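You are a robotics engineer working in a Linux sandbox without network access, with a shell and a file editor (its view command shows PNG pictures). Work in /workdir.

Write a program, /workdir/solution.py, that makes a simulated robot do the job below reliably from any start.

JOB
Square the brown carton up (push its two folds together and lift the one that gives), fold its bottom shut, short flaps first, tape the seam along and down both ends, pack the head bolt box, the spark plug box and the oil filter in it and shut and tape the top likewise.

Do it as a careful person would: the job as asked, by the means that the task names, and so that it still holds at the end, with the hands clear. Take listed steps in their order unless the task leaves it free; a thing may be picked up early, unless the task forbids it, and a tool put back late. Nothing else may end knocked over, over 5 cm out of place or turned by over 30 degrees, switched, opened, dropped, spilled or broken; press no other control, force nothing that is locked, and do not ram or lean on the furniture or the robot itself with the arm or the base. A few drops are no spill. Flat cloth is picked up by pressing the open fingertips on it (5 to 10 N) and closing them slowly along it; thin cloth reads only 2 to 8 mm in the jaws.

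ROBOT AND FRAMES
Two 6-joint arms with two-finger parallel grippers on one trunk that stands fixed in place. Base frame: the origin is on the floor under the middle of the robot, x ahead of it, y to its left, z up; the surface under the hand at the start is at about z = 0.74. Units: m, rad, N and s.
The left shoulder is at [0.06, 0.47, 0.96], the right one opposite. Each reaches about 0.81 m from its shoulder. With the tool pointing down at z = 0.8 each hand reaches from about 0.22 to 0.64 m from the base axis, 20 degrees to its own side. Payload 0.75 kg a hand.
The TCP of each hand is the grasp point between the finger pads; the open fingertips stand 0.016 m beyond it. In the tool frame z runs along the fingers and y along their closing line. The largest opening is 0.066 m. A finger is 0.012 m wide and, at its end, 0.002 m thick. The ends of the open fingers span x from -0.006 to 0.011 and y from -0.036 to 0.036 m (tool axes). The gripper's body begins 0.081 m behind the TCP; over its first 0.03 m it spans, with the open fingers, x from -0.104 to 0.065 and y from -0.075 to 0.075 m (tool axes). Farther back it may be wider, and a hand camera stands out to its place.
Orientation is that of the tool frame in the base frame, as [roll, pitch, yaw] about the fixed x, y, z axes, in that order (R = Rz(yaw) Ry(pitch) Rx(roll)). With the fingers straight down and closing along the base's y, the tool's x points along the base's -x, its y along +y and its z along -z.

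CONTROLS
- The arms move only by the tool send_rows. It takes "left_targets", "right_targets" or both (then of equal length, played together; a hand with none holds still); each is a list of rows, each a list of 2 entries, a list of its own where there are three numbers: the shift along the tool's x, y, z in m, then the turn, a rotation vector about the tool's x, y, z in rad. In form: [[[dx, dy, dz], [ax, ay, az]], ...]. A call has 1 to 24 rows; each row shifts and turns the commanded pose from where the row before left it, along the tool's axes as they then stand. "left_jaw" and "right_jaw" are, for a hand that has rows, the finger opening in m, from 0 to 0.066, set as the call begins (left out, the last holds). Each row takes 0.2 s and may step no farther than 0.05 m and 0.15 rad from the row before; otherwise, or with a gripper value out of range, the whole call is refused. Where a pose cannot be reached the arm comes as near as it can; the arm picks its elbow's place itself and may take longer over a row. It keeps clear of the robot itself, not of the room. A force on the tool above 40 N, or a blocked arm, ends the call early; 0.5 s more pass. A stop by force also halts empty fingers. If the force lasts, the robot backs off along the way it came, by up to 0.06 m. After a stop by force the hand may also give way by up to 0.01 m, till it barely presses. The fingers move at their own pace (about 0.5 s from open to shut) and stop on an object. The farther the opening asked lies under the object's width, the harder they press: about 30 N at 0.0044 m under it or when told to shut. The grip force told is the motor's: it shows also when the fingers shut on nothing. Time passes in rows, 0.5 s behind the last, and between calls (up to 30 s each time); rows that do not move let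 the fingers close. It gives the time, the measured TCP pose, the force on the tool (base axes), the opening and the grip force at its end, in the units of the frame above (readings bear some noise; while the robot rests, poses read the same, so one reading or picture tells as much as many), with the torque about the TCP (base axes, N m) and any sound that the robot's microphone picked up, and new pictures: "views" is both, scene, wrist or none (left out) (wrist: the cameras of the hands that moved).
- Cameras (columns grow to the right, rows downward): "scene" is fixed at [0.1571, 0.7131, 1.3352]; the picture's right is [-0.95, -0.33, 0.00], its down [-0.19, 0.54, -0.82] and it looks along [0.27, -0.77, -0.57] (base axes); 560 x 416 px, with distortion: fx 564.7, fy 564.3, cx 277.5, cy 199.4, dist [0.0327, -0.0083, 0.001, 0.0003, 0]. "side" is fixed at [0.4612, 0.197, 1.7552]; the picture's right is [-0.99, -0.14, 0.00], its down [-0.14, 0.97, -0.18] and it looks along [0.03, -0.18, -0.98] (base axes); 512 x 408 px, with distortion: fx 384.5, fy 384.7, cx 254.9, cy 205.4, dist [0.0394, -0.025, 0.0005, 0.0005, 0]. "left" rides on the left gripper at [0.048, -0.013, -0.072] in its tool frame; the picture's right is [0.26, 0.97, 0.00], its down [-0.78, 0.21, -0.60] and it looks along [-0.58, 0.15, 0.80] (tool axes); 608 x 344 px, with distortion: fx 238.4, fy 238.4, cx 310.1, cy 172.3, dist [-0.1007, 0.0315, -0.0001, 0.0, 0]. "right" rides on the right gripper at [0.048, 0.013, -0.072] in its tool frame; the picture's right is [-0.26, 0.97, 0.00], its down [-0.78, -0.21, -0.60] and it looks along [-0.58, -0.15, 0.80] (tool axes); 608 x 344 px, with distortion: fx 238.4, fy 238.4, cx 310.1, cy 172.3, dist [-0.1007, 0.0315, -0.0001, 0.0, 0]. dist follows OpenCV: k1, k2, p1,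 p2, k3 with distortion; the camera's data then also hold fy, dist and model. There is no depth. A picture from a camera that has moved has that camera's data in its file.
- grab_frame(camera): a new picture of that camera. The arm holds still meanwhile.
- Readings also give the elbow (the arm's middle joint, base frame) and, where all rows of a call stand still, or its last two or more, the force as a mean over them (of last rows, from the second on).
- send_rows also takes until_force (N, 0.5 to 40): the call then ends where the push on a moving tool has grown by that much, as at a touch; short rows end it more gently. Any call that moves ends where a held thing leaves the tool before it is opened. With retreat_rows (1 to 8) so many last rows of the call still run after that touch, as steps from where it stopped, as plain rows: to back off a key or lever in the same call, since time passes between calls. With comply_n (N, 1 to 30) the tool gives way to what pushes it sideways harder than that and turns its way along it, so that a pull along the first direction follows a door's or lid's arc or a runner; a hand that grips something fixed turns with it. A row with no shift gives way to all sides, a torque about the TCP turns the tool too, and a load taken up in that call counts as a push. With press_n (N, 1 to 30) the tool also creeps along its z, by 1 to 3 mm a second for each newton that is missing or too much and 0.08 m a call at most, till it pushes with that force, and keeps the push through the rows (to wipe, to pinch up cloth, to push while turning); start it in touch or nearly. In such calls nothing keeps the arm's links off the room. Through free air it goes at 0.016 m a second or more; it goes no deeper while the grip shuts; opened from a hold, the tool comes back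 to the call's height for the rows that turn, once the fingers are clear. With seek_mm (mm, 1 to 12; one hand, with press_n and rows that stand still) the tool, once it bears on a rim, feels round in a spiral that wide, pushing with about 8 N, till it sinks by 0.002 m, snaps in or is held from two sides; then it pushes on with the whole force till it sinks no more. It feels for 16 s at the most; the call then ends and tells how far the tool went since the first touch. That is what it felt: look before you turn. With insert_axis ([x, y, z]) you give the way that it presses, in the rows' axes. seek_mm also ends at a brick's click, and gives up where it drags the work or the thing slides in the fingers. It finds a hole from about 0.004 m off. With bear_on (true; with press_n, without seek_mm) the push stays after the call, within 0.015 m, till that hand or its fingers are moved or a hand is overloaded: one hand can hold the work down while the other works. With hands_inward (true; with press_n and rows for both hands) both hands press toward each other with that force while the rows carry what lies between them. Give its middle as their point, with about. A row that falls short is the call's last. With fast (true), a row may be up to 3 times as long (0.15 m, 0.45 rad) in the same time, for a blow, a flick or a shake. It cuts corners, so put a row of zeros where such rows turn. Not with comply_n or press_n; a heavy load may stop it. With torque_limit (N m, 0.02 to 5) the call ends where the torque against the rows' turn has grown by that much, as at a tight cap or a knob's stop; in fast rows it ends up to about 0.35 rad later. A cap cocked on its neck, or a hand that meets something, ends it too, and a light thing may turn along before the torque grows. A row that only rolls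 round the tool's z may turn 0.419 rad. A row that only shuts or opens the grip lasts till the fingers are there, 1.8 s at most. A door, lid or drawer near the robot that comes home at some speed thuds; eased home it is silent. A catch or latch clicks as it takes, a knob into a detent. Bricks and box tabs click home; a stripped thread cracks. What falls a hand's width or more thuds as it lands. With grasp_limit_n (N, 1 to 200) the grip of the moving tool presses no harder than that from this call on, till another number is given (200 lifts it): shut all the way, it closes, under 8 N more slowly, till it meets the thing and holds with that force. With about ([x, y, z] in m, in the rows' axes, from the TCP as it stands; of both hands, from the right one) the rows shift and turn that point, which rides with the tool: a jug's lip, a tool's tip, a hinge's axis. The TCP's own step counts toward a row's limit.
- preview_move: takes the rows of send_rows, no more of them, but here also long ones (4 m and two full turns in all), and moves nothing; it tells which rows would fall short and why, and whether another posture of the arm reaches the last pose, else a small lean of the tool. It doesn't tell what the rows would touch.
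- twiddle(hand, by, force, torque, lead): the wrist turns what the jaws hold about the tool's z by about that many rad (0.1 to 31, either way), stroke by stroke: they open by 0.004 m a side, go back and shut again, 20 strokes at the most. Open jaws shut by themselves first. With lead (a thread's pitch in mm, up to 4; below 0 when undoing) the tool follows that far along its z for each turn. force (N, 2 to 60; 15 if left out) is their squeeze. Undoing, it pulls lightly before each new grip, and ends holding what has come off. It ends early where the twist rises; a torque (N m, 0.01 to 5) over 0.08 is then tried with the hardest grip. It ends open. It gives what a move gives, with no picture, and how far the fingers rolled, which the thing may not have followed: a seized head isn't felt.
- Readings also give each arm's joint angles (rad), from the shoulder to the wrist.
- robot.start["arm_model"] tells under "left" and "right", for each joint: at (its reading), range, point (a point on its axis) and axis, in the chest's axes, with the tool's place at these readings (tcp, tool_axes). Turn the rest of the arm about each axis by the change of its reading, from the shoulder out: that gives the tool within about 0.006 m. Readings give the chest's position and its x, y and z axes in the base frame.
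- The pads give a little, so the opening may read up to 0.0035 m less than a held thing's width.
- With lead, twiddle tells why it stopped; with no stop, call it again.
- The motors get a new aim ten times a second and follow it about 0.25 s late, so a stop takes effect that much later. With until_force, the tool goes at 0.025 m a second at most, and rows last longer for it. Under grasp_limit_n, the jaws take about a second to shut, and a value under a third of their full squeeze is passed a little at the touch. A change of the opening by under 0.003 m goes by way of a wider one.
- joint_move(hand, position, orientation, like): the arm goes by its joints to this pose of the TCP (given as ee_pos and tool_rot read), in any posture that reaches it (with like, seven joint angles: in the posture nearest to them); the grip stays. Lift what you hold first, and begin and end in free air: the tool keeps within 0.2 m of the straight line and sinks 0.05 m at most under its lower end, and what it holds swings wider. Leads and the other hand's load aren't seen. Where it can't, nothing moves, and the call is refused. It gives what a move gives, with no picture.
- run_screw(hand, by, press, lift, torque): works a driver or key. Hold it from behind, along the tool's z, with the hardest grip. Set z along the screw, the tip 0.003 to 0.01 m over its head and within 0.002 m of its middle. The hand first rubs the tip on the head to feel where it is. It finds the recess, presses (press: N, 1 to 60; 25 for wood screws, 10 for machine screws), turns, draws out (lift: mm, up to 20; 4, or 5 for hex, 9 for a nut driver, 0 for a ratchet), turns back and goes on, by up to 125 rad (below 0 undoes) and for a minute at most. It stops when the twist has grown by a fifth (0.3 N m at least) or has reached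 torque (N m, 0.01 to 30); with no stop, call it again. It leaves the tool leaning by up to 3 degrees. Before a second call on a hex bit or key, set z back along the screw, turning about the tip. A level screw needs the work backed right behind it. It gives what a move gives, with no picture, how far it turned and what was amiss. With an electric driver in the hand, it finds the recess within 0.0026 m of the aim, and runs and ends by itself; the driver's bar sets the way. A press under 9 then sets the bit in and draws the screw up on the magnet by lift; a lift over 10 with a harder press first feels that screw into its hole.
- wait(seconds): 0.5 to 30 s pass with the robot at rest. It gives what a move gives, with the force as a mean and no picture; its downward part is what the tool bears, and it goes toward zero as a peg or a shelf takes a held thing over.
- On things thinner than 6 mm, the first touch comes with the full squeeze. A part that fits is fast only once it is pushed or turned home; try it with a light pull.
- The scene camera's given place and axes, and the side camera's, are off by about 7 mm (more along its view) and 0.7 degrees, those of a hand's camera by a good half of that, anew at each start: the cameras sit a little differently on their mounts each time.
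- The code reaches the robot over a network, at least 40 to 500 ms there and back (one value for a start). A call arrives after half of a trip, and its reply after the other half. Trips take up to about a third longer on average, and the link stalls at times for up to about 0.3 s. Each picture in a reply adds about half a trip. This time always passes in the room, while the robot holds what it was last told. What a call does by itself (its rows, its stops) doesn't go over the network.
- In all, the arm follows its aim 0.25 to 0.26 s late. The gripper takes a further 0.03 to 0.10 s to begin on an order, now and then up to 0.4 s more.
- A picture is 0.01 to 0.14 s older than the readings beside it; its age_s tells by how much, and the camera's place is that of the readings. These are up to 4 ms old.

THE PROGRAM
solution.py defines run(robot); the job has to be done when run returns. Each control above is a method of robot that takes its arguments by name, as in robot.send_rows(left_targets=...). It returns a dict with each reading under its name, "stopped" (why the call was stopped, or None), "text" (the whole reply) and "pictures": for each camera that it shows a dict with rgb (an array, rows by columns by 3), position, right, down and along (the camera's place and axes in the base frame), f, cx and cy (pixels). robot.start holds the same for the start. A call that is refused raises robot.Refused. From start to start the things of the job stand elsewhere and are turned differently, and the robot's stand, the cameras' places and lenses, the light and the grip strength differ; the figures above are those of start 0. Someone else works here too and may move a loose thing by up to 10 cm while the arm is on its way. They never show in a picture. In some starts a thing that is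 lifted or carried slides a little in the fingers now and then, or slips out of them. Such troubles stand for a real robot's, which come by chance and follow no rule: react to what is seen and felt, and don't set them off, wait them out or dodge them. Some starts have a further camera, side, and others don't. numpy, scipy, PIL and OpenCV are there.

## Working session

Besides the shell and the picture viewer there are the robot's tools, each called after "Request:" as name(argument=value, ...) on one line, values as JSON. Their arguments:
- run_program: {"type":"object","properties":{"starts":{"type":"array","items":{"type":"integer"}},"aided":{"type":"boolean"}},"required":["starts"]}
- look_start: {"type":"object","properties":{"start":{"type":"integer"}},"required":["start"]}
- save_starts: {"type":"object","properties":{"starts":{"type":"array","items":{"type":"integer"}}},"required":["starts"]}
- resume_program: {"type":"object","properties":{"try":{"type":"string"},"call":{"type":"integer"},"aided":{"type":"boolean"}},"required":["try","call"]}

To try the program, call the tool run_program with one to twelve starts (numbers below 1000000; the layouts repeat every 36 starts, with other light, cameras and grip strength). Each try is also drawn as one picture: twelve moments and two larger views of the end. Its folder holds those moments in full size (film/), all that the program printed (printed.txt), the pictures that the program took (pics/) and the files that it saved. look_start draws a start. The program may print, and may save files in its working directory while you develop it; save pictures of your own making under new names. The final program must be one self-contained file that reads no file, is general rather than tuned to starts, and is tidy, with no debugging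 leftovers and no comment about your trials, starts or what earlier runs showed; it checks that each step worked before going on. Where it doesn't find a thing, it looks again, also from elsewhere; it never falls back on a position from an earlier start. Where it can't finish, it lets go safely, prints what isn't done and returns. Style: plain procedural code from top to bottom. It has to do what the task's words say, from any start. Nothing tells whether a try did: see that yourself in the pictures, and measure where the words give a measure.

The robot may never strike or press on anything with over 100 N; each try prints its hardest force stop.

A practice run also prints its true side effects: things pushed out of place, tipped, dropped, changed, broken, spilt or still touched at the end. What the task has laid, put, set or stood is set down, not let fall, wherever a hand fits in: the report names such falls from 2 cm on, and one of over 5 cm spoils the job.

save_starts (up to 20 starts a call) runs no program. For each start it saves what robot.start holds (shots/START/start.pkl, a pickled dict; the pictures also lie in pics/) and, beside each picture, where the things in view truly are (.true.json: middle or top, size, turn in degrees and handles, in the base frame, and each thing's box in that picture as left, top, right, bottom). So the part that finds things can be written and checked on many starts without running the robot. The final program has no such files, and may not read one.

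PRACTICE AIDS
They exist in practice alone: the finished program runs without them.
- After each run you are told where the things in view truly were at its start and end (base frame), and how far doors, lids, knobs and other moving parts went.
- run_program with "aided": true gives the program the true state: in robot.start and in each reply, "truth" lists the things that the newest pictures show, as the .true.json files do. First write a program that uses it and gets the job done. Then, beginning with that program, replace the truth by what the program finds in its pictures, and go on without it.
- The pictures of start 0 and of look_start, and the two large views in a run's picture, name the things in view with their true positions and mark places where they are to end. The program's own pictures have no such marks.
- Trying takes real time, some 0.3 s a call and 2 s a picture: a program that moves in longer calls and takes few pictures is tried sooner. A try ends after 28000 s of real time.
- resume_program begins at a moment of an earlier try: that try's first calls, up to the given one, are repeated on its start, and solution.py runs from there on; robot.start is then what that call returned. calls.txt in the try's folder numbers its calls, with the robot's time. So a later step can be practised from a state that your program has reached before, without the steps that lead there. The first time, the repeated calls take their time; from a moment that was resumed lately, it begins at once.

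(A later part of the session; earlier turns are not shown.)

Request:
run_program(starts=[1,2,3,4,9,12,23,26], aided=true)

```text
start 1: the program ran to its end; ended at 1543 s after 846 calls; force stops 0; side effects: none; picture: runs/077_start1/film.png
truly, at the start (base frame, m): brown carton middle [0.418, -0.064, 0.742], turned -68.0 degrees; head bolt box middle [0.539, 0.242, 0.763], turned 174.0 degrees; brown carton inside top [0.377, -0.081, 0.818], turned -68.0 degrees; spark plug box middle [0.547, 0.321, 0.761], turned 174.0 degrees; oil filter middle [0.555, 0.4, 0.775], turned 174.0 degrees; brown carton left bottom flap middle [0.326, -0.064, 0.748], turned to 0.0 degrees (shut 90.0, open 0.0); brown carton left wall middle [0.405, -0.032, 0.748], turned to 2.0 degrees (shut 90.0, open 0.0); brown carton front bottom flap middle [0.336, -0.098, 0.742], turned to 0.0 degrees (shut 90.0, open 0.0); brown carton left top flap middle [0.483, 0.0, 0.748], turned to 0.0 degrees (shut 90.0, open 0.0); brown carton front top flap middle [0.5, -0.031, 0.742], turned to 0.0 degrees (shut 90.0, open 0.0); brown carton back bottom flap middle [0.393, -0.237, 0.751], turned to 0.0 degrees (shut 90.0, open 0.0); brown carton back wall middle [0.475, -0.203, 0.751], turned to 178.0 degrees (shut 90.0, open 0.0); brown carton back top flap middle [0.557, -0.169, 0.751], turned to 0.0 degrees (shut 90.0, open 0.0); order board middle [0.547, 0.326, 0.749], turned 174.0 degrees
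truly, at the end (base frame, m): brown carton middle [0.469, -0.073, 0.792], turned -43.0 degrees; head bolt box middle [0.458, -0.16, 0.762], turned 45.0 degrees; spark plug box middle [0.376, -0.146, 0.759], turned 140.0 degrees; oil filter middle [0.429, -0.101, 0.771], turned -140.0 degrees; brown carton back top flap middle [0.367, -0.192, 0.881], turned to -4.5 degrees (shut 90.0, open 0.0); red tape gun middle [0.431, -0.452, 0.769], turned -18.0 degrees; brown carton right top flap middle [0.472, -0.182, 0.841], turned to 87.1 degrees (shut 90.0, open 0.0); brown carton back wall middle [0.369, -0.189, 0.792], turned to 92.3 degrees (shut 90.0, open 0.0); brown carton right wall middle [0.501, -0.207, 0.792], turned to 87.7 degrees (shut 90.0, open 0.0); order board middle [0.547, 0.326, 0.749], turned 174.0 degrees; brown carton left top flap middle [0.366, -0.08, 0.838], turned to 91.9 degrees (shut 90.0, open 0.0); brown carton back bottom flap middle [0.395, -0.161, 0.742], turned to 90.0 degrees (shut 90.0, open 0.0); brown carton right bottom flap middle [0.472, -0.182, 0.745], turned to 89.7 degrees (shut 90.0, open 0.0); orange wiping cloth middle [0.365, -0.746, 0.755], its own corners [[0.321, -0.867, 0.75], [0.36, -0.788, 0.741], [0.43, -0.643, 0.741], [0.461, -0.765, 0.741]], 32% lying open
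truly, parts that move: brown carton left bottom flap turns from 90 (shut) to 0 (open) degrees: 0 at the start, 0 to 155 on the way, 89.7 at the end; brown carton left wall turns from 90 (shut) to 0 (open) degrees: 2 at the start, 2 to 135 on the way, 87.7 at the end; brown carton front bottom flap turns from 90 (shut) to 0 (open) degrees: 0 at the start, 0 to 90.4 on the way, 90 at the end; brown carton left top flap turns from 90 (shut) to 0 (open) degrees: 0 at the start, -1.3 to 156 on the way, 91.9 at the end; brown carton front top flap turns from 90 (shut) to 0 (open) degrees: 0 at the start, -115.6 to 2.9 on the way, -65.9 at the end; brown carton back bottom flap turns from 90 (shut) to 0 (open) degrees: 0 at the start, 0 to 90.5 on the way, 90 at the end; brown carton back wall turns from 90 (shut) to 0 (open) degrees: 178 at the start, 45 to 178 on the way, 92.3 at the end; brown carton back top flap turns from 90 (shut) to 0 (open) degrees: 0 at the start, -119.4 to 14 on the way, -4.5 at the end
Trouble: the carton was not found as it should be
Trouble: the carton was not found as it should be
Trouble: the carton was not found as it should be
Trouble: the carton was not found as it should be
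Trouble: the carton was not found as it should be
Not done: shut and tape its top

start 2: the program ran to its end; ended at 1109 s after 586 calls; force stops 0; side effects: none; picture: runs/077_start2/film.png
truly, at the start (base frame, m): brown carton middle [0.407, -0.069, 0.742], turned -89.0 degrees; head bolt box middle [0.355, 0.182, 0.763], turned 138.0 degrees; brown carton inside top [0.363, -0.069, 0.818], turned -89.0 degrees; spark plug box middle [0.408, 0.241, 0.761], turned 138.0 degrees; oil filter middle [0.461, 0.299, 0.775], turned 138.0 degrees; brown carton left bottom flap middle [0.322, -0.035, 0.748], turned to 0.0 degrees (shut 90.0, open 0.0); brown carton front bottom flap middle [0.318, -0.07, 0.742], turned to 0.0 degrees (shut 90.0, open 0.0); order board middle [0.412, 0.245, 0.749], turned 138.0 degrees; brown carton left wall middle [0.407, -0.034, 0.748], turned to 2.0 degrees (shut 90.0, open 0.0); brown carton back bottom flap middle [0.32, -0.22, 0.751], turned to 0.0 degrees (shut 90.0, open 0.0); brown carton back wall middle [0.409, -0.219, 0.751], turned to 178.0 degrees (shut 90.0, open 0.0); brown carton right bottom flap middle [0.324, -0.255, 0.744], turned to -0.0 degrees (shut 90.0, open 0.0); brown carton left top flap middle [0.492, -0.033, 0.748], turned to 0.0 degrees (shut 90.0, open 0.0); brown carton front top flap middle [0.496, -0.068, 0.742], turned to 0.0 degrees (shut 90.0, open 0.0); brown carton right wall middle [0.409, -0.254, 0.744], turned to 2.0 degrees (shut 90.0, open 0.0); brown carton back top flap middle [0.498, -0.218, 0.751], turned to 0.0 degrees (shut 90.0, open 0.0)
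truly, at the end (base frame, m): brown carton middle [0.405, -0.059, 0.793], turned -42.0 degrees; head bolt box middle [0.355, 0.182, 0.763], turned 138.0 degrees; brown carton inside top [0.354, -0.116, 0.748], turned -42.0 degrees; spark plug box middle [0.408, 0.241, 0.761], turned 138.0 degrees; oil filter middle [0.461, 0.299, 0.775], turned 138.0 degrees; brown carton right wall middle [0.438, -0.192, 0.793], turned to 88.9 degrees (shut 90.0, open 0.0); brown carton left wall middle [0.272, -0.042, 0.793], turned to 88.9 degrees (shut 90.0, open 0.0); brown carton left top flap middle [0.271, -0.042, 0.877], turned to -1.3 degrees (shut 90.0, open 0.0); brown carton right top flap middle [0.438, -0.192, 0.877], turned to 0.0 degrees (shut 90.0, open 0.0); brown carton right bottom flap middle [0.41, -0.167, 0.747], turned to 92.0 degrees (shut 90.0, open 0.0); brown carton left bottom flap middle [0.301, -0.067, 0.749], turned to 95.4 degrees (shut 90.0, open 0.0); brown carton front bottom flap middle [0.38, -0.087, 0.742], turned to 90.3 degrees (shut 90.0, open 0.0); brown carton back bottom flap middle [0.33, -0.147, 0.742], turned to 89.9 degrees (shut 90.0, open 0.0); brown carton back wall middle [0.305, -0.175, 0.792], turned to 91.1 degrees (shut 90.0, open 0.0); brown carton front top flap middle [0.413, -0.051, 0.88], turned to -16.7 degrees (shut 90.0, open 0.0); brown carton back top flap middle [0.286, -0.196, 0.869], turned to -46.4 degrees (shut 90.0, open 0.0)
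truly, parts that move: brown carton left bottom flap turns from 90 (shut) to 0 (open) degrees: 0 at the start, 0 to 162.9 on the way, 95.4 at the end; brown carton front bottom flap turns from 90 (shut) to 0 (open) degrees: 0 at the start, 0 to 90.9 on the way, 90.3 at the end; brown carton left wall turns from 90 (shut) to 0 (open) degrees: 2 at the start, 2 to 135 on the way, 88.9 at the end; brown carton back bottom flap turns from 90 (shut) to 0 (open) degrees: 0 at the start, 0 to 90.8 on the way, 89.9 at the end; brown carton back wall turns from 90 (shut) to 0 (open) degrees: 178 at the start, 45 to 178 on the way, 91.1 at the end; brown carton right bottom flap turns from 90 (shut) to 0 (open) degrees: -0 at the start, -0 to 157.2 on the way, 92 at the end; brown carton left top flap turns from 90 (shut) to 0 (open) degrees: 0 at the start, -2.1 to 0 on the way, -1.3 at the end; brown carton front top flap turns from 90 (shut) to 0 (open) degrees: 0 at the start, -20.6 to 5.3 on the way, -16.7 at the end
Trouble: a finger slipped off its fold
Trouble: a move was cut short: out of reach
Trouble: a move was cut short: out of reach
Trouble: a move was cut short: out of reach
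Trouble: a move was cut short: out of reach
Trouble: a move was cut short: out of reach
Not done: open its top, pack the head bolt box, pack the spark plug box, pack the oil filter, shut and tape its top
The hands stay where they are: a move was cut short: out of reach

start 3: the program ran to its end; ended at 790 s after 416 calls; force stops 6, the hardest at 40 N; side effects: bolt box is still touched; picture: runs/077_start3/film.png
truly, at the start (base frame, m): brown carton middle [0.384, -0.124, 0.742], turned -86.0 degrees; head bolt box middle [0.62, 0.177, 0.763], turned -93.0 degrees; brown carton inside top [0.34, -0.127, 0.818], turned -86.0 degrees; spark plug box middle [0.54, 0.18, 0.761], turned -93.0 degrees; oil filter middle [0.461, 0.184, 0.775], turned -93.0 degrees; brown carton back wall middle [0.395, -0.274, 0.751], turned to 178.0 degrees (shut 90.0, open 0.0); brown carton back top flap middle [0.483, -0.268, 0.751], turned to 0.0 degrees (shut 90.0, open 0.0); brown carton back bottom flap middle [0.306, -0.28, 0.751], turned to 0.0 degrees (shut 90.0, open 0.0); brown carton left wall middle [0.382, -0.089, 0.748], turned to 2.0 degrees (shut 90.0, open 0.0); brown carton front top flap middle [0.473, -0.118, 0.742], turned to 0.0 degrees (shut 90.0, open 0.0); brown carton front bottom flap middle [0.296, -0.13, 0.742], turned to 0.0 degrees (shut 90.0, open 0.0); brown carton left top flap middle [0.467, -0.083, 0.748], turned to 0.0 degrees (shut 90.0, open 0.0); brown carton left bottom flap middle [0.297, -0.095, 0.748], turned to 0.0 degrees (shut 90.0, open 0.0); red tape gun middle [0.512, -0.472, 0.769], turned -2.0 degrees; order board middle [0.535, 0.18, 0.749], turned -93.0 degrees; leaflet middle [0.759, -0.163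, 0.873], turned -97.0 degrees
truly, at the end (base frame, m): brown carton middle [0.493, -0.195, 0.792], turned -99.0 degrees; head bolt box middle [0.616, 0.176, 0.832], turned -92.0 degrees; brown carton inside top [0.417, -0.183, 0.748], turned -99.0 degrees; spark plug box middle [0.536, 0.179, 0.761], turned -90.0 degrees; oil filter middle [0.461, 0.184, 0.775], turned -93.0 degrees; brown carton right top flap middle [0.399, -0.296, 0.877], turned to 0.0 degrees (shut 90.0, open 0.0); order board middle [0.535, 0.181, 0.749], turned -93.0 degrees; brown carton right wall middle [0.399, -0.296, 0.792], turned to 87.5 degrees (shut 90.0, open 0.0); brown carton front top flap middle [0.526, -0.2, 0.861], turned to -62.5 degrees (shut 90.0, open 0.0); brown carton back top flap middle [0.305, -0.171, 0.857], turned to -68.6 degrees (shut 90.0, open 0.0); brown carton right bottom flap middle [0.403, -0.259, 0.749], turned to 95.4 degrees (shut 90.0, open 0.0); red tape gun middle [0.516, -0.472, 0.769], turned 13.0 degrees; brown carton back wall middle [0.34, -0.177, 0.792], turned to 92.5 degrees (shut 90.0, open 0.0); brown carton front bottom flap middle [0.455, -0.189, 0.742], turned to 90.2 degrees (shut 90.0, open 0.0); brown carton back bottom flap middle [0.378, -0.183, 0.742], turned to 90.1 degrees (shut 90.0, open 0.0); brown carton left top flap middle [0.434, -0.076, 0.877], turned to 0.0 degrees (shut 90.0, open 0.0)
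truly, parts that move: brown carton back wall turns from 90 (shut) to 0 (open) degrees: 178 at the start, 45 to 178 on the way, 92.5 at the end; brown carton back top flap turns from 90 (shut) to 0 (open) degrees: 0 at the start, -114.8 to 3.6 on the way, -68.6 at the end; brown carton back bottom flap turns from 90 (shut) to 0 (open) degrees: 0 at the start, 0 to 90.6 on the way, 90.1 at the end; brown carton left wall turns from 90 (shut) to 0 (open) degrees: 2 at the start, 2 to 135.1 on the way, 87.5 at the end; brown carton front top flap turns from 90 (shut) to 0 (open) degrees: 0 at the start, -116.3 to 3.1 on the way, -62.5 at the end; brown carton front bottom flap turns from 90 (shut) to 0 (open) degrees: 0 at the start, 0 to 90.5 on the way, 90.2 at the end; brown carton left top flap turns from 90 (shut) to 0 (open) degrees: 0 at the start, 0 to 0 on the way, 0 at the end; brown carton left bottom flap turns from 90 (shut) to 0 (open) degrees: 0 at the start, 0 to 157.1 on the way, 92.4 at the end
Trouble: a move was cut short: stopped in row 8 (left hand): the force on the tool passed its limit at 40 N (the readings are from after the stop); the commanded pose is now the measured one
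Trouble: a move was cut short: stopped in row 7 (left hand): the force on the tool passed its limit at 40 N (the readings are from after the stop); the commanded pose is now the measured one
Trouble: a move was cut short: stopped in row 5 (left hand): the force on the tool passed its limit at 40 N (the readings are from after the stop); the commanded pose is now the measured one
Trouble: a move was cut short: stopped in row 4 (left hand): the force on the tool passed its limit at 40 N (the readings are from after the stop); the commanded pose is now the measured one
Trouble: a move was cut short: stopped in row 4 (left hand): the force on the tool passed its limit at 40 N (the readings are from after the stop); the commanded pose is now the measured one
Not done: pack the head bolt box, pack the spark plug box, pack the oil filter, shut and tape its top
The hands stay where they are: a move was cut short: stopped in row 1 (left hand): the force on the tool passed its limit at 40 N (the readings are from after the stop); the commanded pose is now the measured one

start 4: the program ran to its end; ended at 957 s after 494 calls; force stops 0; side effects: none; picture: runs/077_start4/film.png
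truly, at the start (base frame, m): brown carton middle [0.455, -0.154, 0.742], turned -86.0 degrees; head bolt box middle [0.605, 0.078, 0.763], turned -136.0 degrees; brown carton inside top [0.41, -0.157, 0.818], turned -86.0 degrees; spark plug box middle [0.549, 0.135, 0.761], turned -136.0 degrees; oil filter middle [0.495, 0.192, 0.775], turned -136.0 degrees; brown carton left bottom flap middle [0.368, -0.124, 0.748], turned to 0.0 degrees (shut 90.0, open 0.0); brown carton front bottom flap middle [0.366, -0.16, 0.742], turned to 0.0 degrees (shut 90.0, open 0.0); brown carton back bottom flap middle [0.377, -0.309, 0.751], turned to 0.0 degrees (shut 90.0, open 0.0); brown carton left wall middle [0.452, -0.119, 0.748], turned to 2.0 degrees (shut 90.0, open 0.0); order board middle [0.546, 0.139, 0.749], turned -136.0 degrees; brown carton right bottom flap middle [0.383, -0.344, 0.744], turned to -0.0 degrees (shut 90.0, open 0.0); brown carton back wall middle [0.465, -0.303, 0.751], turned to 178.0 degrees (shut 90.0, open 0.0); brown carton right wall middle [0.468, -0.338, 0.744], turned to 2.0 degrees (shut 90.0, open 0.0); brown carton left top flap middle [0.537, -0.113, 0.748], turned to 0.0 degrees (shut 90.0, open 0.0); brown carton front top flap middle [0.543, -0.147, 0.742], turned to 0.0 degrees (shut 90.0, open 0.0); brown carton back top flap middle [0.554, -0.297, 0.751], turned to 0.0 degrees (shut 90.0, open 0.0)
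truly, at the end (base frame, m): brown carton middle [0.496, -0.198, 0.792], turned -100.0 degrees; head bolt box middle [0.598, 0.084, 0.763], turned -136.0 degrees; brown carton inside top [0.421, -0.185, 0.748], turned -100.0 degrees; spark plug box middle [0.536, 0.146, 0.761], turned -136.0 degrees; oil filter middle [0.494, 0.192, 0.775], turned -136.0 degrees; brown carton right top flap middle [0.4, -0.297, 0.877], turned to -0.0 degrees (shut 90.0, open 0.0); brown carton right wall middle [0.4, -0.297, 0.792], turned to 88.0 degrees (shut 90.0, open 0.0); brown carton back top flap middle [0.308, -0.169, 0.855], turned to -71.5 degrees (shut 90.0, open 0.0); red tape gun middle [0.481, -0.473, 0.769], turned -16.0 degrees; brown carton front top flap middle [0.531, -0.205, 0.858], turned to -66.6 degrees (shut 90.0, open 0.0); brown carton right bottom flap middle [0.406, -0.259, 0.748], turned to 93.5 degrees (shut 90.0, open 0.0); brown carton back wall middle [0.344, -0.176, 0.792], turned to 92.0 degrees (shut 90.0, open 0.0); brown carton back bottom flap middle [0.382, -0.183, 0.742], turned to 90.1 degrees (shut 90.0, open 0.0); brown carton left top flap middle [0.44, -0.077, 0.877], turned to -0.0 degrees (shut 90.0, open 0.0); brown carton front bottom flap middle [0.459, -0.191, 0.742], turned to 90.2 degrees (shut 90.0, open 0.0); brown carton left wall middle [0.44, -0.077, 0.792], turned to 88.0 degrees (shut 90.0, open 0.0)
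truly, parts that move: brown carton left bottom flap turns from 90 (shut) to 0 (open) degrees: 0 at the start, 0 to 154 on the way, 90.5 at the end; brown carton front bottom flap turns from 90 (shut) to 0 (open) degrees: 0 at the start, 0 to 90.5 on the way, 90.2 at the end; brown carton back bottom flap turns from 90 (shut) to 0 (open) degrees: 0 at the start, 0 to 90.6 on the way, 90.1 at the end; brown carton left wall turns from 90 (shut) to 0 (open) degrees: 2 at the start, 2 to 135 on the way, 88 at the end; brown carton right bottom flap turns from 90 (shut) to 0 (open) degrees: -0 at the start, -0.1 to 161.2 on the way, 93.5 at the end; brown carton back wall turns from 90 (shut) to 0 (open) degrees: 178 at the start, 45 to 178 on the way, 92 at the end; brown carton right wall turns from 90 (shut) to 0 (open) degrees: 2 at the start, 2 to 135 on the way, 88 at the end; brown carton left top flap turns from 90 (shut) to 0 (open) degrees: 0 at the start, 0 to 0 on the way, -0 at the end
Trouble: the head bolt box is not in the fingers
Trouble: the head bolt box is not in the fingers
Trouble: the head bolt box is not in the fingers
Trouble: the head bolt box is not in the fingers
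Trouble: the head bolt box is not in the fingers
Not done: pack the head bolt box, pack the spark plug box, pack the oil filter, shut and tape its top

start 9: the program ran to its end; ended at 846 s after 469 calls; force stops 5, the hardest at 40 N; side effects: bolt box is still touched; picture: runs/077_start9/film.png
truly, at the start (base frame, m): head bolt box middle [0.641, 0.112, 0.763], turned -167.0 degrees; brown carton inside top [0.454, -0.159, 0.818], turned -76.0 degrees; spark plug box middle [0.623, 0.19, 0.761], turned -167.0 degrees; oil filter middle [0.605, 0.267, 0.775], turned -167.0 degrees; brown carton left bottom flap middle [0.406, -0.135, 0.748], turned to 0.0 degrees (shut 90.0, open 0.0); brown carton front bottom flap middle [0.411, -0.17, 0.742], turned to 0.0 degrees (shut 90.0, open 0.0); brown carton left wall middle [0.488, -0.114, 0.748], turned to 2.0 degrees (shut 90.0, open 0.0); brown carton back bottom flap middle [0.448, -0.315, 0.751], turned to 0.0 degrees (shut 90.0, open 0.0); brown carton left top flap middle [0.57, -0.092, 0.748], turned to 0.0 degrees (shut 90.0, open 0.0); brown carton back wall middle [0.534, -0.293, 0.751], turned to 178.0 degrees (shut 90.0, open 0.0); brown carton front top flap middle [0.583, -0.126, 0.742], turned to 0.0 degrees (shut 90.0, open 0.0); brown carton back top flap middle [0.62, -0.271, 0.751], turned to 0.0 degrees (shut 90.0, open 0.0)
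truly, at the end (base frame, m): brown carton middle [0.512, -0.219, 0.792], turned -85.0 degrees; head bolt box middle [0.63, 0.121, 0.807], turned -165.0 degrees; brown carton inside top [0.436, -0.226, 0.748], turned -85.0 degrees; spark plug box middle [0.623, 0.19, 0.761], turned -167.0 degrees; oil filter middle [0.605, 0.267, 0.775], turned -167.0 degrees; order board middle [0.622, 0.195, 0.749], turned -167.0 degrees; brown carton right top flap middle [0.446, -0.34, 0.877], turned to -0.0 degrees (shut 90.0, open 0.0); brown carton right wall middle [0.446, -0.34, 0.792], turned to 87.6 degrees (shut 90.0, open 0.0); brown carton front top flap middle [0.545, -0.216, 0.863], turned to -59.2 degrees (shut 90.0, open 0.0); brown carton back top flap middle [0.325, -0.242, 0.858], turned to -66.6 degrees (shut 90.0, open 0.0); brown carton back wall middle [0.36, -0.239, 0.792], turned to 92.4 degrees (shut 90.0, open 0.0); brown carton right bottom flap middle [0.441, -0.302, 0.747], turned to 91.3 degrees (shut 90.0, open 0.0); brown carton left top flap middle [0.425, -0.117, 0.877], turned to -0.1 degrees (shut 90.0, open 0.0); brown carton back bottom flap middle [0.398, -0.235, 0.742], turned to 90.0 degrees (shut 90.0, open 0.0); brown carton front bottom flap middle [0.474, -0.222, 0.742], turned to 90.3 degrees (shut 90.0, open 0.0); red tape gun middle [0.583, -0.466, 0.769], turned 13.0 degrees
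truly, parts that move: brown carton left bottom flap turns from 90 (shut) to 0 (open) degrees: 0 at the start, 0 to 159.9 on the way, 94 at the end; brown carton front bottom flap turns from 90 (shut) to 0 (open) degrees: 0 at the start, -1.5 to 90.5 on the way, 90.3 at the end; brown carton left wall turns from 90 (shut) to 0 (open) degrees: 2 at the start, 2 to 135 on the way, 87.6 at the end; brown carton back bottom flap turns from 90 (shut) to 0 (open) degrees: 0 at the start, -1.5 to 90.4 on the way, 90 at the end; brown carton left top flap turns from 90 (shut) to 0 (open) degrees: 0 at the start, -0.2 to 0 on the way, -0.1 at the end; brown carton back wall turns from 90 (shut) to 0 (open) degrees: 178 at the start, 45 to 178 on the way, 92.4 at the end; brown carton front top flap turns from 90 (shut) to 0 (open) degrees: 0 at the start, -116.4 to 5.6 on the way, -59.2 at the end; brown carton back top flap turns from 90 (shut) to 0 (open) degrees: 0 at the start, -116.2 to 1.8 on the way, -66.6 at the end
Trouble: a move was cut short: stopped in row 5 (left hand): the force on the tool passed its limit at 40 N (the readings are from after the stop); the commanded pose is now the measured one
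Trouble: a move was cut short: stopped in row 7 (left hand): the arm was blocked; the commanded pose is now the measured one
Trouble: a move was cut short: stopped in row 8 (left hand): the force on the tool passed its limit at 40 N (the readings are from after the stop); the commanded pose is now the measured one
Trouble: a move was cut short: stopped in row 4 (left hand): the force on the tool passed its limit at 40 N (the readings are from after the stop); the commanded pose is now the measured one
Trouble: a move was cut short: stopped in row 5 (left hand): the force on the tool passed its limit at 40 N (the readings are from after the stop); the commanded pose is now the measured one
Not done: pack the head bolt box, pack the spark plug box, pack the oil filter, shut and tape its top
The hands stay where they are: a move was cut short: stopped in row 6 (left hand): the force on the tool passed its limit at 40 N (the readings are from after the stop); the commanded pose is now the measured one

start 12: the program ran to its end; ended at 1985 s after 754 calls; force stops 2, the hardest at 43 N; side effects: none; picture: runs/077_start12/film.png
truly, at the start (base frame, m): brown carton middle [0.403, -0.201, 0.742], turned -93.0 degrees; head bolt box middle [0.384, 0.08, 0.763], turned 116.0 degrees; brown carton inside top [0.359, -0.199, 0.818], turned -93.0 degrees; spark plug box middle [0.456, 0.116, 0.761], turned 116.0 degrees; oil filter middle [0.527, 0.15, 0.775], turned 116.0 degrees; order board middle [0.461, 0.118, 0.749], turned 116.0 degrees; brown carton front bottom flap middle [0.314, -0.196, 0.742], turned to 0.0 degrees (shut 90.0, open 0.0); brown carton left bottom flap middle [0.32, -0.162, 0.748], turned to 0.0 degrees (shut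 90.0, open 0.0); brown carton left wall middle [0.405, -0.166, 0.748], turned to 2.0 degrees (shut 90.0, open 0.0); brown carton back bottom flap middle [0.306, -0.346, 0.751], turned to 0.0 degrees (shut 90.0, open 0.0); brown carton back wall middle [0.395, -0.351, 0.751], turned to 178.0 degrees (shut 90.0, open 0.0); brown carton right bottom flap middle [0.308, -0.381, 0.744], turned to -0.0 degrees (shut 90.0, open 0.0); brown carton right wall middle [0.392, -0.386, 0.744], turned to 2.0 degrees (shut 90.0, open 0.0); brown carton left top flap middle [0.49, -0.171, 0.748], turned to 0.0 degrees (shut 90.0, open 0.0); brown carton front top flap middle [0.492, -0.207, 0.742], turned to 0.0 degrees (shut 90.0, open 0.0); brown carton back top flap middle [0.483, -0.356, 0.751], turned to 0.0 degrees (shut 90.0, open 0.0)
truly, at the end (base frame, m): brown carton middle [0.519, -0.21, 0.792], turned -91.0 degrees; head bolt box middle [0.444, -0.252, 0.762], turned 178.0 degrees; brown carton inside top [0.442, -0.208, 0.748], turned -91.0 degrees; spark plug box middle [0.403, -0.176, 0.76], turned -90.0 degrees; oil filter middle [0.527, 0.151, 0.775], turned 116.0 degrees; brown carton right top flap middle [0.439, -0.321, 0.877], turned to 0.0 degrees (shut 90.0, open 0.0); brown carton back top flap middle [0.332, -0.207, 0.861], turned to -61.2 degrees (shut 90.0, open 0.0); brown carton right wall middle [0.439, -0.321, 0.792], turned to 88.9 degrees (shut 90.0, open 0.0); brown carton front top flap middle [0.523, -0.21, 0.881], turned to -5.5 degrees (shut 90.0, open 0.0); brown carton back wall middle [0.365, -0.208, 0.792], turned to 91.1 degrees (shut 90.0, open 0.0); brown carton right bottom flap middle [0.44, -0.283, 0.745], turned to 89.8 degrees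 (shut 90.0, open 0.0); red tape gun middle [0.448, -0.617, 0.769], turned 12.0 degrees; brown carton left top flap middle [0.445, -0.096, 0.877], turned to -2.4 degrees (shut 90.0, open 0.0); brown carton back bottom flap middle [0.403, -0.209, 0.742], turned to 90.0 degrees (shut 90.0, open 0.0); brown carton front bottom flap middle [0.481, -0.209, 0.742], turned to 90.1 degrees (shut 90.0, open 0.0); brown carton left wall middle [0.445, -0.097, 0.792], turned to 88.9 degrees (shut 90.0, open 0.0)
truly, parts that move: brown carton front bottom flap turns from 90 (shut) to 0 (open) degrees: 0 at the start, 0 to 90.6 on the way, 90.1 at the end; brown carton left bottom flap turns from 90 (shut) to 0 (open) degrees: 0 at the start, 0 to 154.9 on the way, 89.8 at the end; brown carton left wall turns from 90 (shut) to 0 (open) degrees: 2 at the start, 2 to 135.1 on the way, 88.9 at the end; brown carton back bottom flap turns from 90 (shut) to 0 (open) degrees: 0 at the start, 0 to 90.6 on the way, 90 at the end; brown carton back wall turns from 90 (shut) to 0 (open) degrees: 178 at the start, 45 to 178 on the way, 91.1 at the end; brown carton right bottom flap turns from 90 (shut) to 0 (open) degrees: -0 at the start, -0 to 156.9 on the way, 89.8 at the end; brown carton right wall turns from 90 (shut) to 0 (open) degrees: 2 at the start, 2 to 135.1 on the way, 88.9 at the end; brown carton left top flap turns from 90 (shut) to 0 (open) degrees: 0 at the start, -4.6 to 1.2 on the way, -2.4 at the end
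Trouble: a move was cut short: stopped in row 1 (right hand): the force on the tool passed its limit at 43 N (the readings are from after the stop); the commanded pose is now the measured one
Trouble: a move was cut short: stopped in row 3 (left hand): the force on the tool passed its limit at 42 N (the readings are from after the stop); the commanded pose is now the measured one
Trouble: the oil filter cannot be brought within reach
Trouble: the oil filter cannot be brought within reach
Trouble: the oil filter cannot be brought within reach
Trouble: the oil filter cannot be brought within reach
Trouble: the oil filter cannot be brought within reach
Not done: pack the oil filter, shut and tape its top

start 23: the program ran to its end; ended at 1083 s after 564 calls; force stops 1, the hardest at 46 N; side effects: none; picture: runs/077_start23/film.png
truly, at the start (base frame, m): brown carton middle [0.442, -0.194, 0.742], turned -84.0 degrees; head bolt box middle [0.382, 0.18, 0.763], turned 19.0 degrees; brown carton inside top [0.398, -0.198, 0.818], turned -84.0 degrees; spark plug box middle [0.409, 0.105, 0.761], turned 19.0 degrees; oil filter middle [0.435, 0.03, 0.775], turned 19.0 degrees; order board middle [0.41, 0.1, 0.749], turned 19.0 degrees; brown carton left bottom flap middle [0.354, -0.167, 0.748], turned to 0.0 degrees (shut 90.0, open 0.0); brown carton front bottom flap middle [0.354, -0.202, 0.742], turned to 0.0 degrees (shut 90.0, open 0.0); brown carton left wall middle [0.439, -0.159, 0.748], turned to 2.0 degrees (shut 90.0, open 0.0); brown carton back bottom flap middle [0.368, -0.352, 0.751], turned to 0.0 degrees (shut 90.0, open 0.0); brown carton left top flap middle [0.523, -0.151, 0.748], turned to 0.0 degrees (shut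 90.0, open 0.0); brown carton back wall middle [0.457, -0.343, 0.751], turned to 178.0 degrees (shut 90.0, open 0.0); brown carton front top flap middle [0.531, -0.185, 0.742], turned to 0.0 degrees (shut 90.0, open 0.0); brown carton right bottom flap middle [0.376, -0.386, 0.744], turned to -0.0 degrees (shut 90.0, open 0.0); brown carton right wall middle [0.46, -0.378, 0.744], turned to 2.0 degrees (shut 90.0, open 0.0); brown carton back top flap middle [0.545, -0.334, 0.751], turned to 0.0 degrees (shut 90.0, open 0.0)
truly, at the end (base frame, m): brown carton middle [0.362, -0.121, 0.792], turned -64.0 degrees; head bolt box middle [0.382, 0.18, 0.763], turned 20.0 degrees; brown carton inside top [0.293, -0.155, 0.748], turned -64.0 degrees; spark plug box middle [0.409, 0.105, 0.761], turned 20.0 degrees; oil filter middle [0.435, 0.03, 0.775], turned 20.0 degrees; brown carton right top flap middle [0.344, -0.258, 0.877], turned to -0.0 degrees (shut 90.0, open 0.0); brown carton back top flap middle [0.2, -0.208, 0.866], turned to -53.6 degrees (shut 90.0, open 0.0); brown carton right wall middle [0.344, -0.258, 0.792], turned to 87.5 degrees (shut 90.0, open 0.0); red tape gun middle [0.446, -0.563, 0.769], turned -6.0 degrees; brown carton back wall middle [0.227, -0.194, 0.792], turned to 92.5 degrees (shut 90.0, open 0.0); brown carton right bottom flap middle [0.326, -0.225, 0.747], turned to 92.5 degrees (shut 90.0, open 0.0); brown carton front top flap middle [0.39, -0.107, 0.866], turned to -53.2 degrees (shut 90.0, open 0.0); brown carton back bottom flap middle [0.261, -0.178, 0.742], turned to 90.2 degrees (shut 90.0, open 0.0); brown carton left top flap middle [0.245, -0.057, 0.877], turned to -1.4 degrees (shut 90.0, open 0.0); brown carton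 front bottom flap middle [0.328, -0.138, 0.742], turned to 90.2 degrees (shut 90.0, open 0.0)
truly, parts that move: brown carton left bottom flap turns from 90 (shut) to 0 (open) degrees: 0 at the start, 0 to 159.4 on the way, 89.9 at the end; brown carton front bottom flap turns from 90 (shut) to 0 (open) degrees: 0 at the start, 0 to 90.4 on the way, 90.2 at the end; brown carton left wall turns from 90 (shut) to 0 (open) degrees: 2 at the start, 2 to 135.1 on the way, 87.5 at the end; brown carton back bottom flap turns from 90 (shut) to 0 (open) degrees: 0 at the start, 0 to 90.5 on the way, 90.2 at the end; brown carton left top flap turns from 90 (shut) to 0 (open) degrees: 0 at the start, -1.4 to 0 on the way, -1.4 at the end; brown carton back wall turns from 90 (shut) to 0 (open) degrees: 178 at the start, 45 to 178 on the way, 92.5 at the end; brown carton front top flap turns from 90 (shut) to 0 (open) degrees: 0 at the start, -105 to 4.9 on the way, -53.2 at the end; brown carton right bottom flap turns from 90 (shut) to 0 (open) degrees: -0 at the start, -0 to 162.8 on the way, 92.5 at the end
Trouble: a move was cut short: stopped in row 2 (left hand): the held thing left the tool; the commanded pose is now the measured one
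Trouble: a move was cut short: stopped in row 2 (right hand): the held thing left the tool; the commanded pose is now the measured one
Trouble: a move was cut short: stopped in row 2 (right hand): the held thing left the tool; the commanded pose is now the measured one
Trouble: a move was cut short: stopped in row 1 (right hand): the force on the tool passed its limit at 46 N (the readings are from after the stop); the commanded pose is now the measured one
Trouble: the carton was not found as it should be
Trouble: the carton was not found as it should be
Trouble: the carton was not found as it should be
Trouble: the carton was not found as it should be
Not done: open its top, pack the head bolt box, pack the spark plug box, pack the oil filter, shut and tape its top

start 26: the program ran to its end; ended at 1749 s after 837 calls; force stops 1, the hardest at 52 N; side effects: none; picture: runs/077_start26/film.png
truly, at the start (base frame, m): brown carton middle [0.375, -0.119, 0.742], turned -87.0 degrees; head bolt box middle [0.424, 0.282, 0.763], turned 64.0 degrees; brown carton inside top [0.33, -0.121, 0.818], turned -87.0 degrees; spark plug box middle [0.496, 0.247, 0.761], turned 64.0 degrees; oil filter middle [0.567, 0.212, 0.775], turned 64.0 degrees; brown carton left wall middle [0.373, -0.084, 0.748], turned to 2.0 degrees (shut 90.0, open 0.0); brown carton left bottom flap middle [0.288, -0.089, 0.748], turned to 0.0 degrees (shut 90.0, open 0.0); brown carton front bottom flap middle [0.286, -0.124, 0.742], turned to 0.0 degrees (shut 90.0, open 0.0); brown carton left top flap middle [0.458, -0.078, 0.748], turned to 0.0 degrees (shut 90.0, open 0.0); brown carton front top flap middle [0.464, -0.113, 0.742], turned to 0.0 degrees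 (shut 90.0, open 0.0); brown carton back wall middle [0.384, -0.268, 0.751], turned to 178.0 degrees (shut 90.0, open 0.0); brown carton back bottom flap middle [0.295, -0.274, 0.751], turned to 0.0 degrees (shut 90.0, open 0.0); brown carton back top flap middle [0.473, -0.263, 0.751], turned to 0.0 degrees (shut 90.0, open 0.0); leaflet middle [0.705, -0.166, 0.873], turned -97.0 degrees; order board middle [0.5, 0.245, 0.749], turned 64.0 degrees
truly, at the end (base frame, m): brown carton middle [0.469, -0.089, 0.792], turned -45.0 degrees; red tape gun middle [0.43, -0.487, 0.769], turned 15.0 degrees; brown carton back top flap middle [0.39, -0.173, 0.843], turned to 90.2 degrees (shut 90.0, open 0.0); brown carton right top flap middle [0.468, -0.196, 0.838], turned to 91.7 degrees (shut 90.0, open 0.0); brown carton back wall middle [0.363, -0.2, 0.792], turned to 91.0 degrees (shut 90.0, open 0.0); brown carton right wall middle [0.496, -0.223, 0.792], turned to 89.0 degrees (shut 90.0, open 0.0); brown carton front top flap middle [0.442, -0.116, 0.843], turned to 90.5 degrees (shut 90.0, open 0.0); brown carton left top flap middle [0.364, -0.092, 0.837], turned to 93.9 degrees (shut 90.0, open 0.0); order board middle [0.502, 0.243, 0.749], turned 64.0 degrees; brown carton left wall middle [0.336, -0.066, 0.792], turned to 89.0 degrees (shut 90.0, open 0.0)
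truly, parts that move: brown carton left wall turns from 90 (shut) to 0 (open) degrees: 2 at the start, 2 to 135 on the way, 89 at the end; brown carton left bottom flap turns from 90 (shut) to 0 (open) degrees: 0 at the start, 0 to 158.5 on the way, 89.7 at the end; brown carton front bottom flap turns from 90 (shut) to 0 (open) degrees: 0 at the start, 0 to 90.7 on the way, 90 at the end; brown carton left top flap turns from 90 (shut) to 0 (open) degrees: 0 at the start, -1.3 to 156.3 on the way, 93.9 at the end; brown carton front top flap turns from 90 (shut) to 0 (open) degrees: 0 at the start, -113 to 90.5 on the way, 90.5 at the end; brown carton back wall turns from 90 (shut) to 0 (open) degrees: 178 at the start, 45 to 178 on the way, 91 at the end; brown carton back bottom flap turns from 90 (shut) to 0 (open) degrees: 0 at the start, 0 to 90.8 on the way, 90 at the end; brown carton back top flap turns from 90 (shut) to 0 (open) degrees: 0 at the start, -114.9 to 90.4 on the way, 90.2 at the end
Trouble: a move was cut short: stopped in row 1 (right hand): the force on the tool passed its limit at 52 N (the readings are from after the stop); the commanded pose is now the measured one
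The carton is packed and taped.
```

```bash
cd /workdir; ls -la runs | tail -12; wc -l src/*; cat lg.sh; cat tl.sh
```

```text
drwxr-xr-x   4 agent agent 4096 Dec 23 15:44 075_start0
drwxr-xr-x   4 agent agent 4096 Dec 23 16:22 076_start1
drwxr-xr-x   4 agent agent 4096 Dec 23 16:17 076_start2
drwxr-xr-x   4 agent agent 4096 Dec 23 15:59 076_start3
drwxr-xr-x   4 agent agent 4096 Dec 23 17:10 077_start1
drwxr-xr-x   4 agent agent 4096 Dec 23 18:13 077_start12
drwxr-xr-x   4 agent agent 4096 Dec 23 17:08 077_start2
drwxr-xr-x   4 agent agent 4096 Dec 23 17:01 077_start23
drwxr-xr-x   4 agent agent 4096 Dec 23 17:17 077_start26
drwxr-xr-x   4 agent agent 4096 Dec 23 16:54 077_start3
drwxr-xr-x   4 agent agent 4096 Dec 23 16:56 077_start4
drwxr-xr-x   4 agent agent 4096 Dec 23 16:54 077_start9
  121 src/a_geometry.py
  393 src/b_arms.py
  232 src/c_vision.py
  124 src/d_things.py
  242 src/e_looking.py
  336 src/f_carton.py
  132 src/g_flaps.py
  291 src/h_tape.py
  167 src/i_packing.py
   67 src/j_job.py
 2105 total
#!/bin/bash
# lg.sh run [from-pattern] : short logs
for d in /workdir/runs/$1*; do echo "== $(basename $d)"; awk -v p="${2:-.}" '$0~p{f=1} f' $d/log.txt | grep -v -E '^  \.[0-9]+ t.*g[0-9.]+$|^  File|^    |^Traceback|^calibrated|^THING' | sed 's/ (the readings are.*//' | cut -c1-${W:-150}; done
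#!/bin/bash
# compact tape log of the newest (or given) run
d=$(ls -d /workdir/runs/$1* | tail -1); echo $d
python3 - $d <<'P'
import sys,re
tag='';heard='';F=''
for l in open(sys.argv[1]+'/log.txt'):
    l=l.rstrip()
    if l.startswith('  .'):
        m=re.search(r'heard: ([a-z, ]*)',l); heard+=(m.group(1).replace('rip','r').replace(', ','') if m else ''); F=' '.join(re.findall(r'[lr](?= \[)|F\[[^]]*\]|g[\d.]+',l)); F=re.sub(r' +',' ',F)
        if 'stopped' in l: print(l[-120:])
    elif l.startswith('## '):
        m=re.match(r'## (\[.*?\]|\S+) \((.*?)\) (\S+) .*',l); tag=re.sub(r' +',' ',m.group(1)).replace('. ',' ') if m else l[:30]; c=(m.group(2)[:-6]+' '+m.group(3)+' '+' '.join(re.findall(r'[bf][BT]=\d\d+',l))) if m else ''
        if not tag.startswith('['): print(tag,c)
    elif 'gun in tool' in l:
        m=re.search(r'roller true (\[.*?\]) model (\[.*?\]) lean (\S+) model (\S+)',l); f=lambda s:re.sub(r' +',' ',s.replace('.',''))
        if m: print('%-26s true %-15s model %-15s lean %s/%s %-4s %s | %s'%(tag,f(m.group(1)),f(m.group(2)),m.group(3),m.group(4),heard,F,c)); heard=''
    elif not l.startswith(('  File','    ','Traceback')): print(l[:170])
P
```

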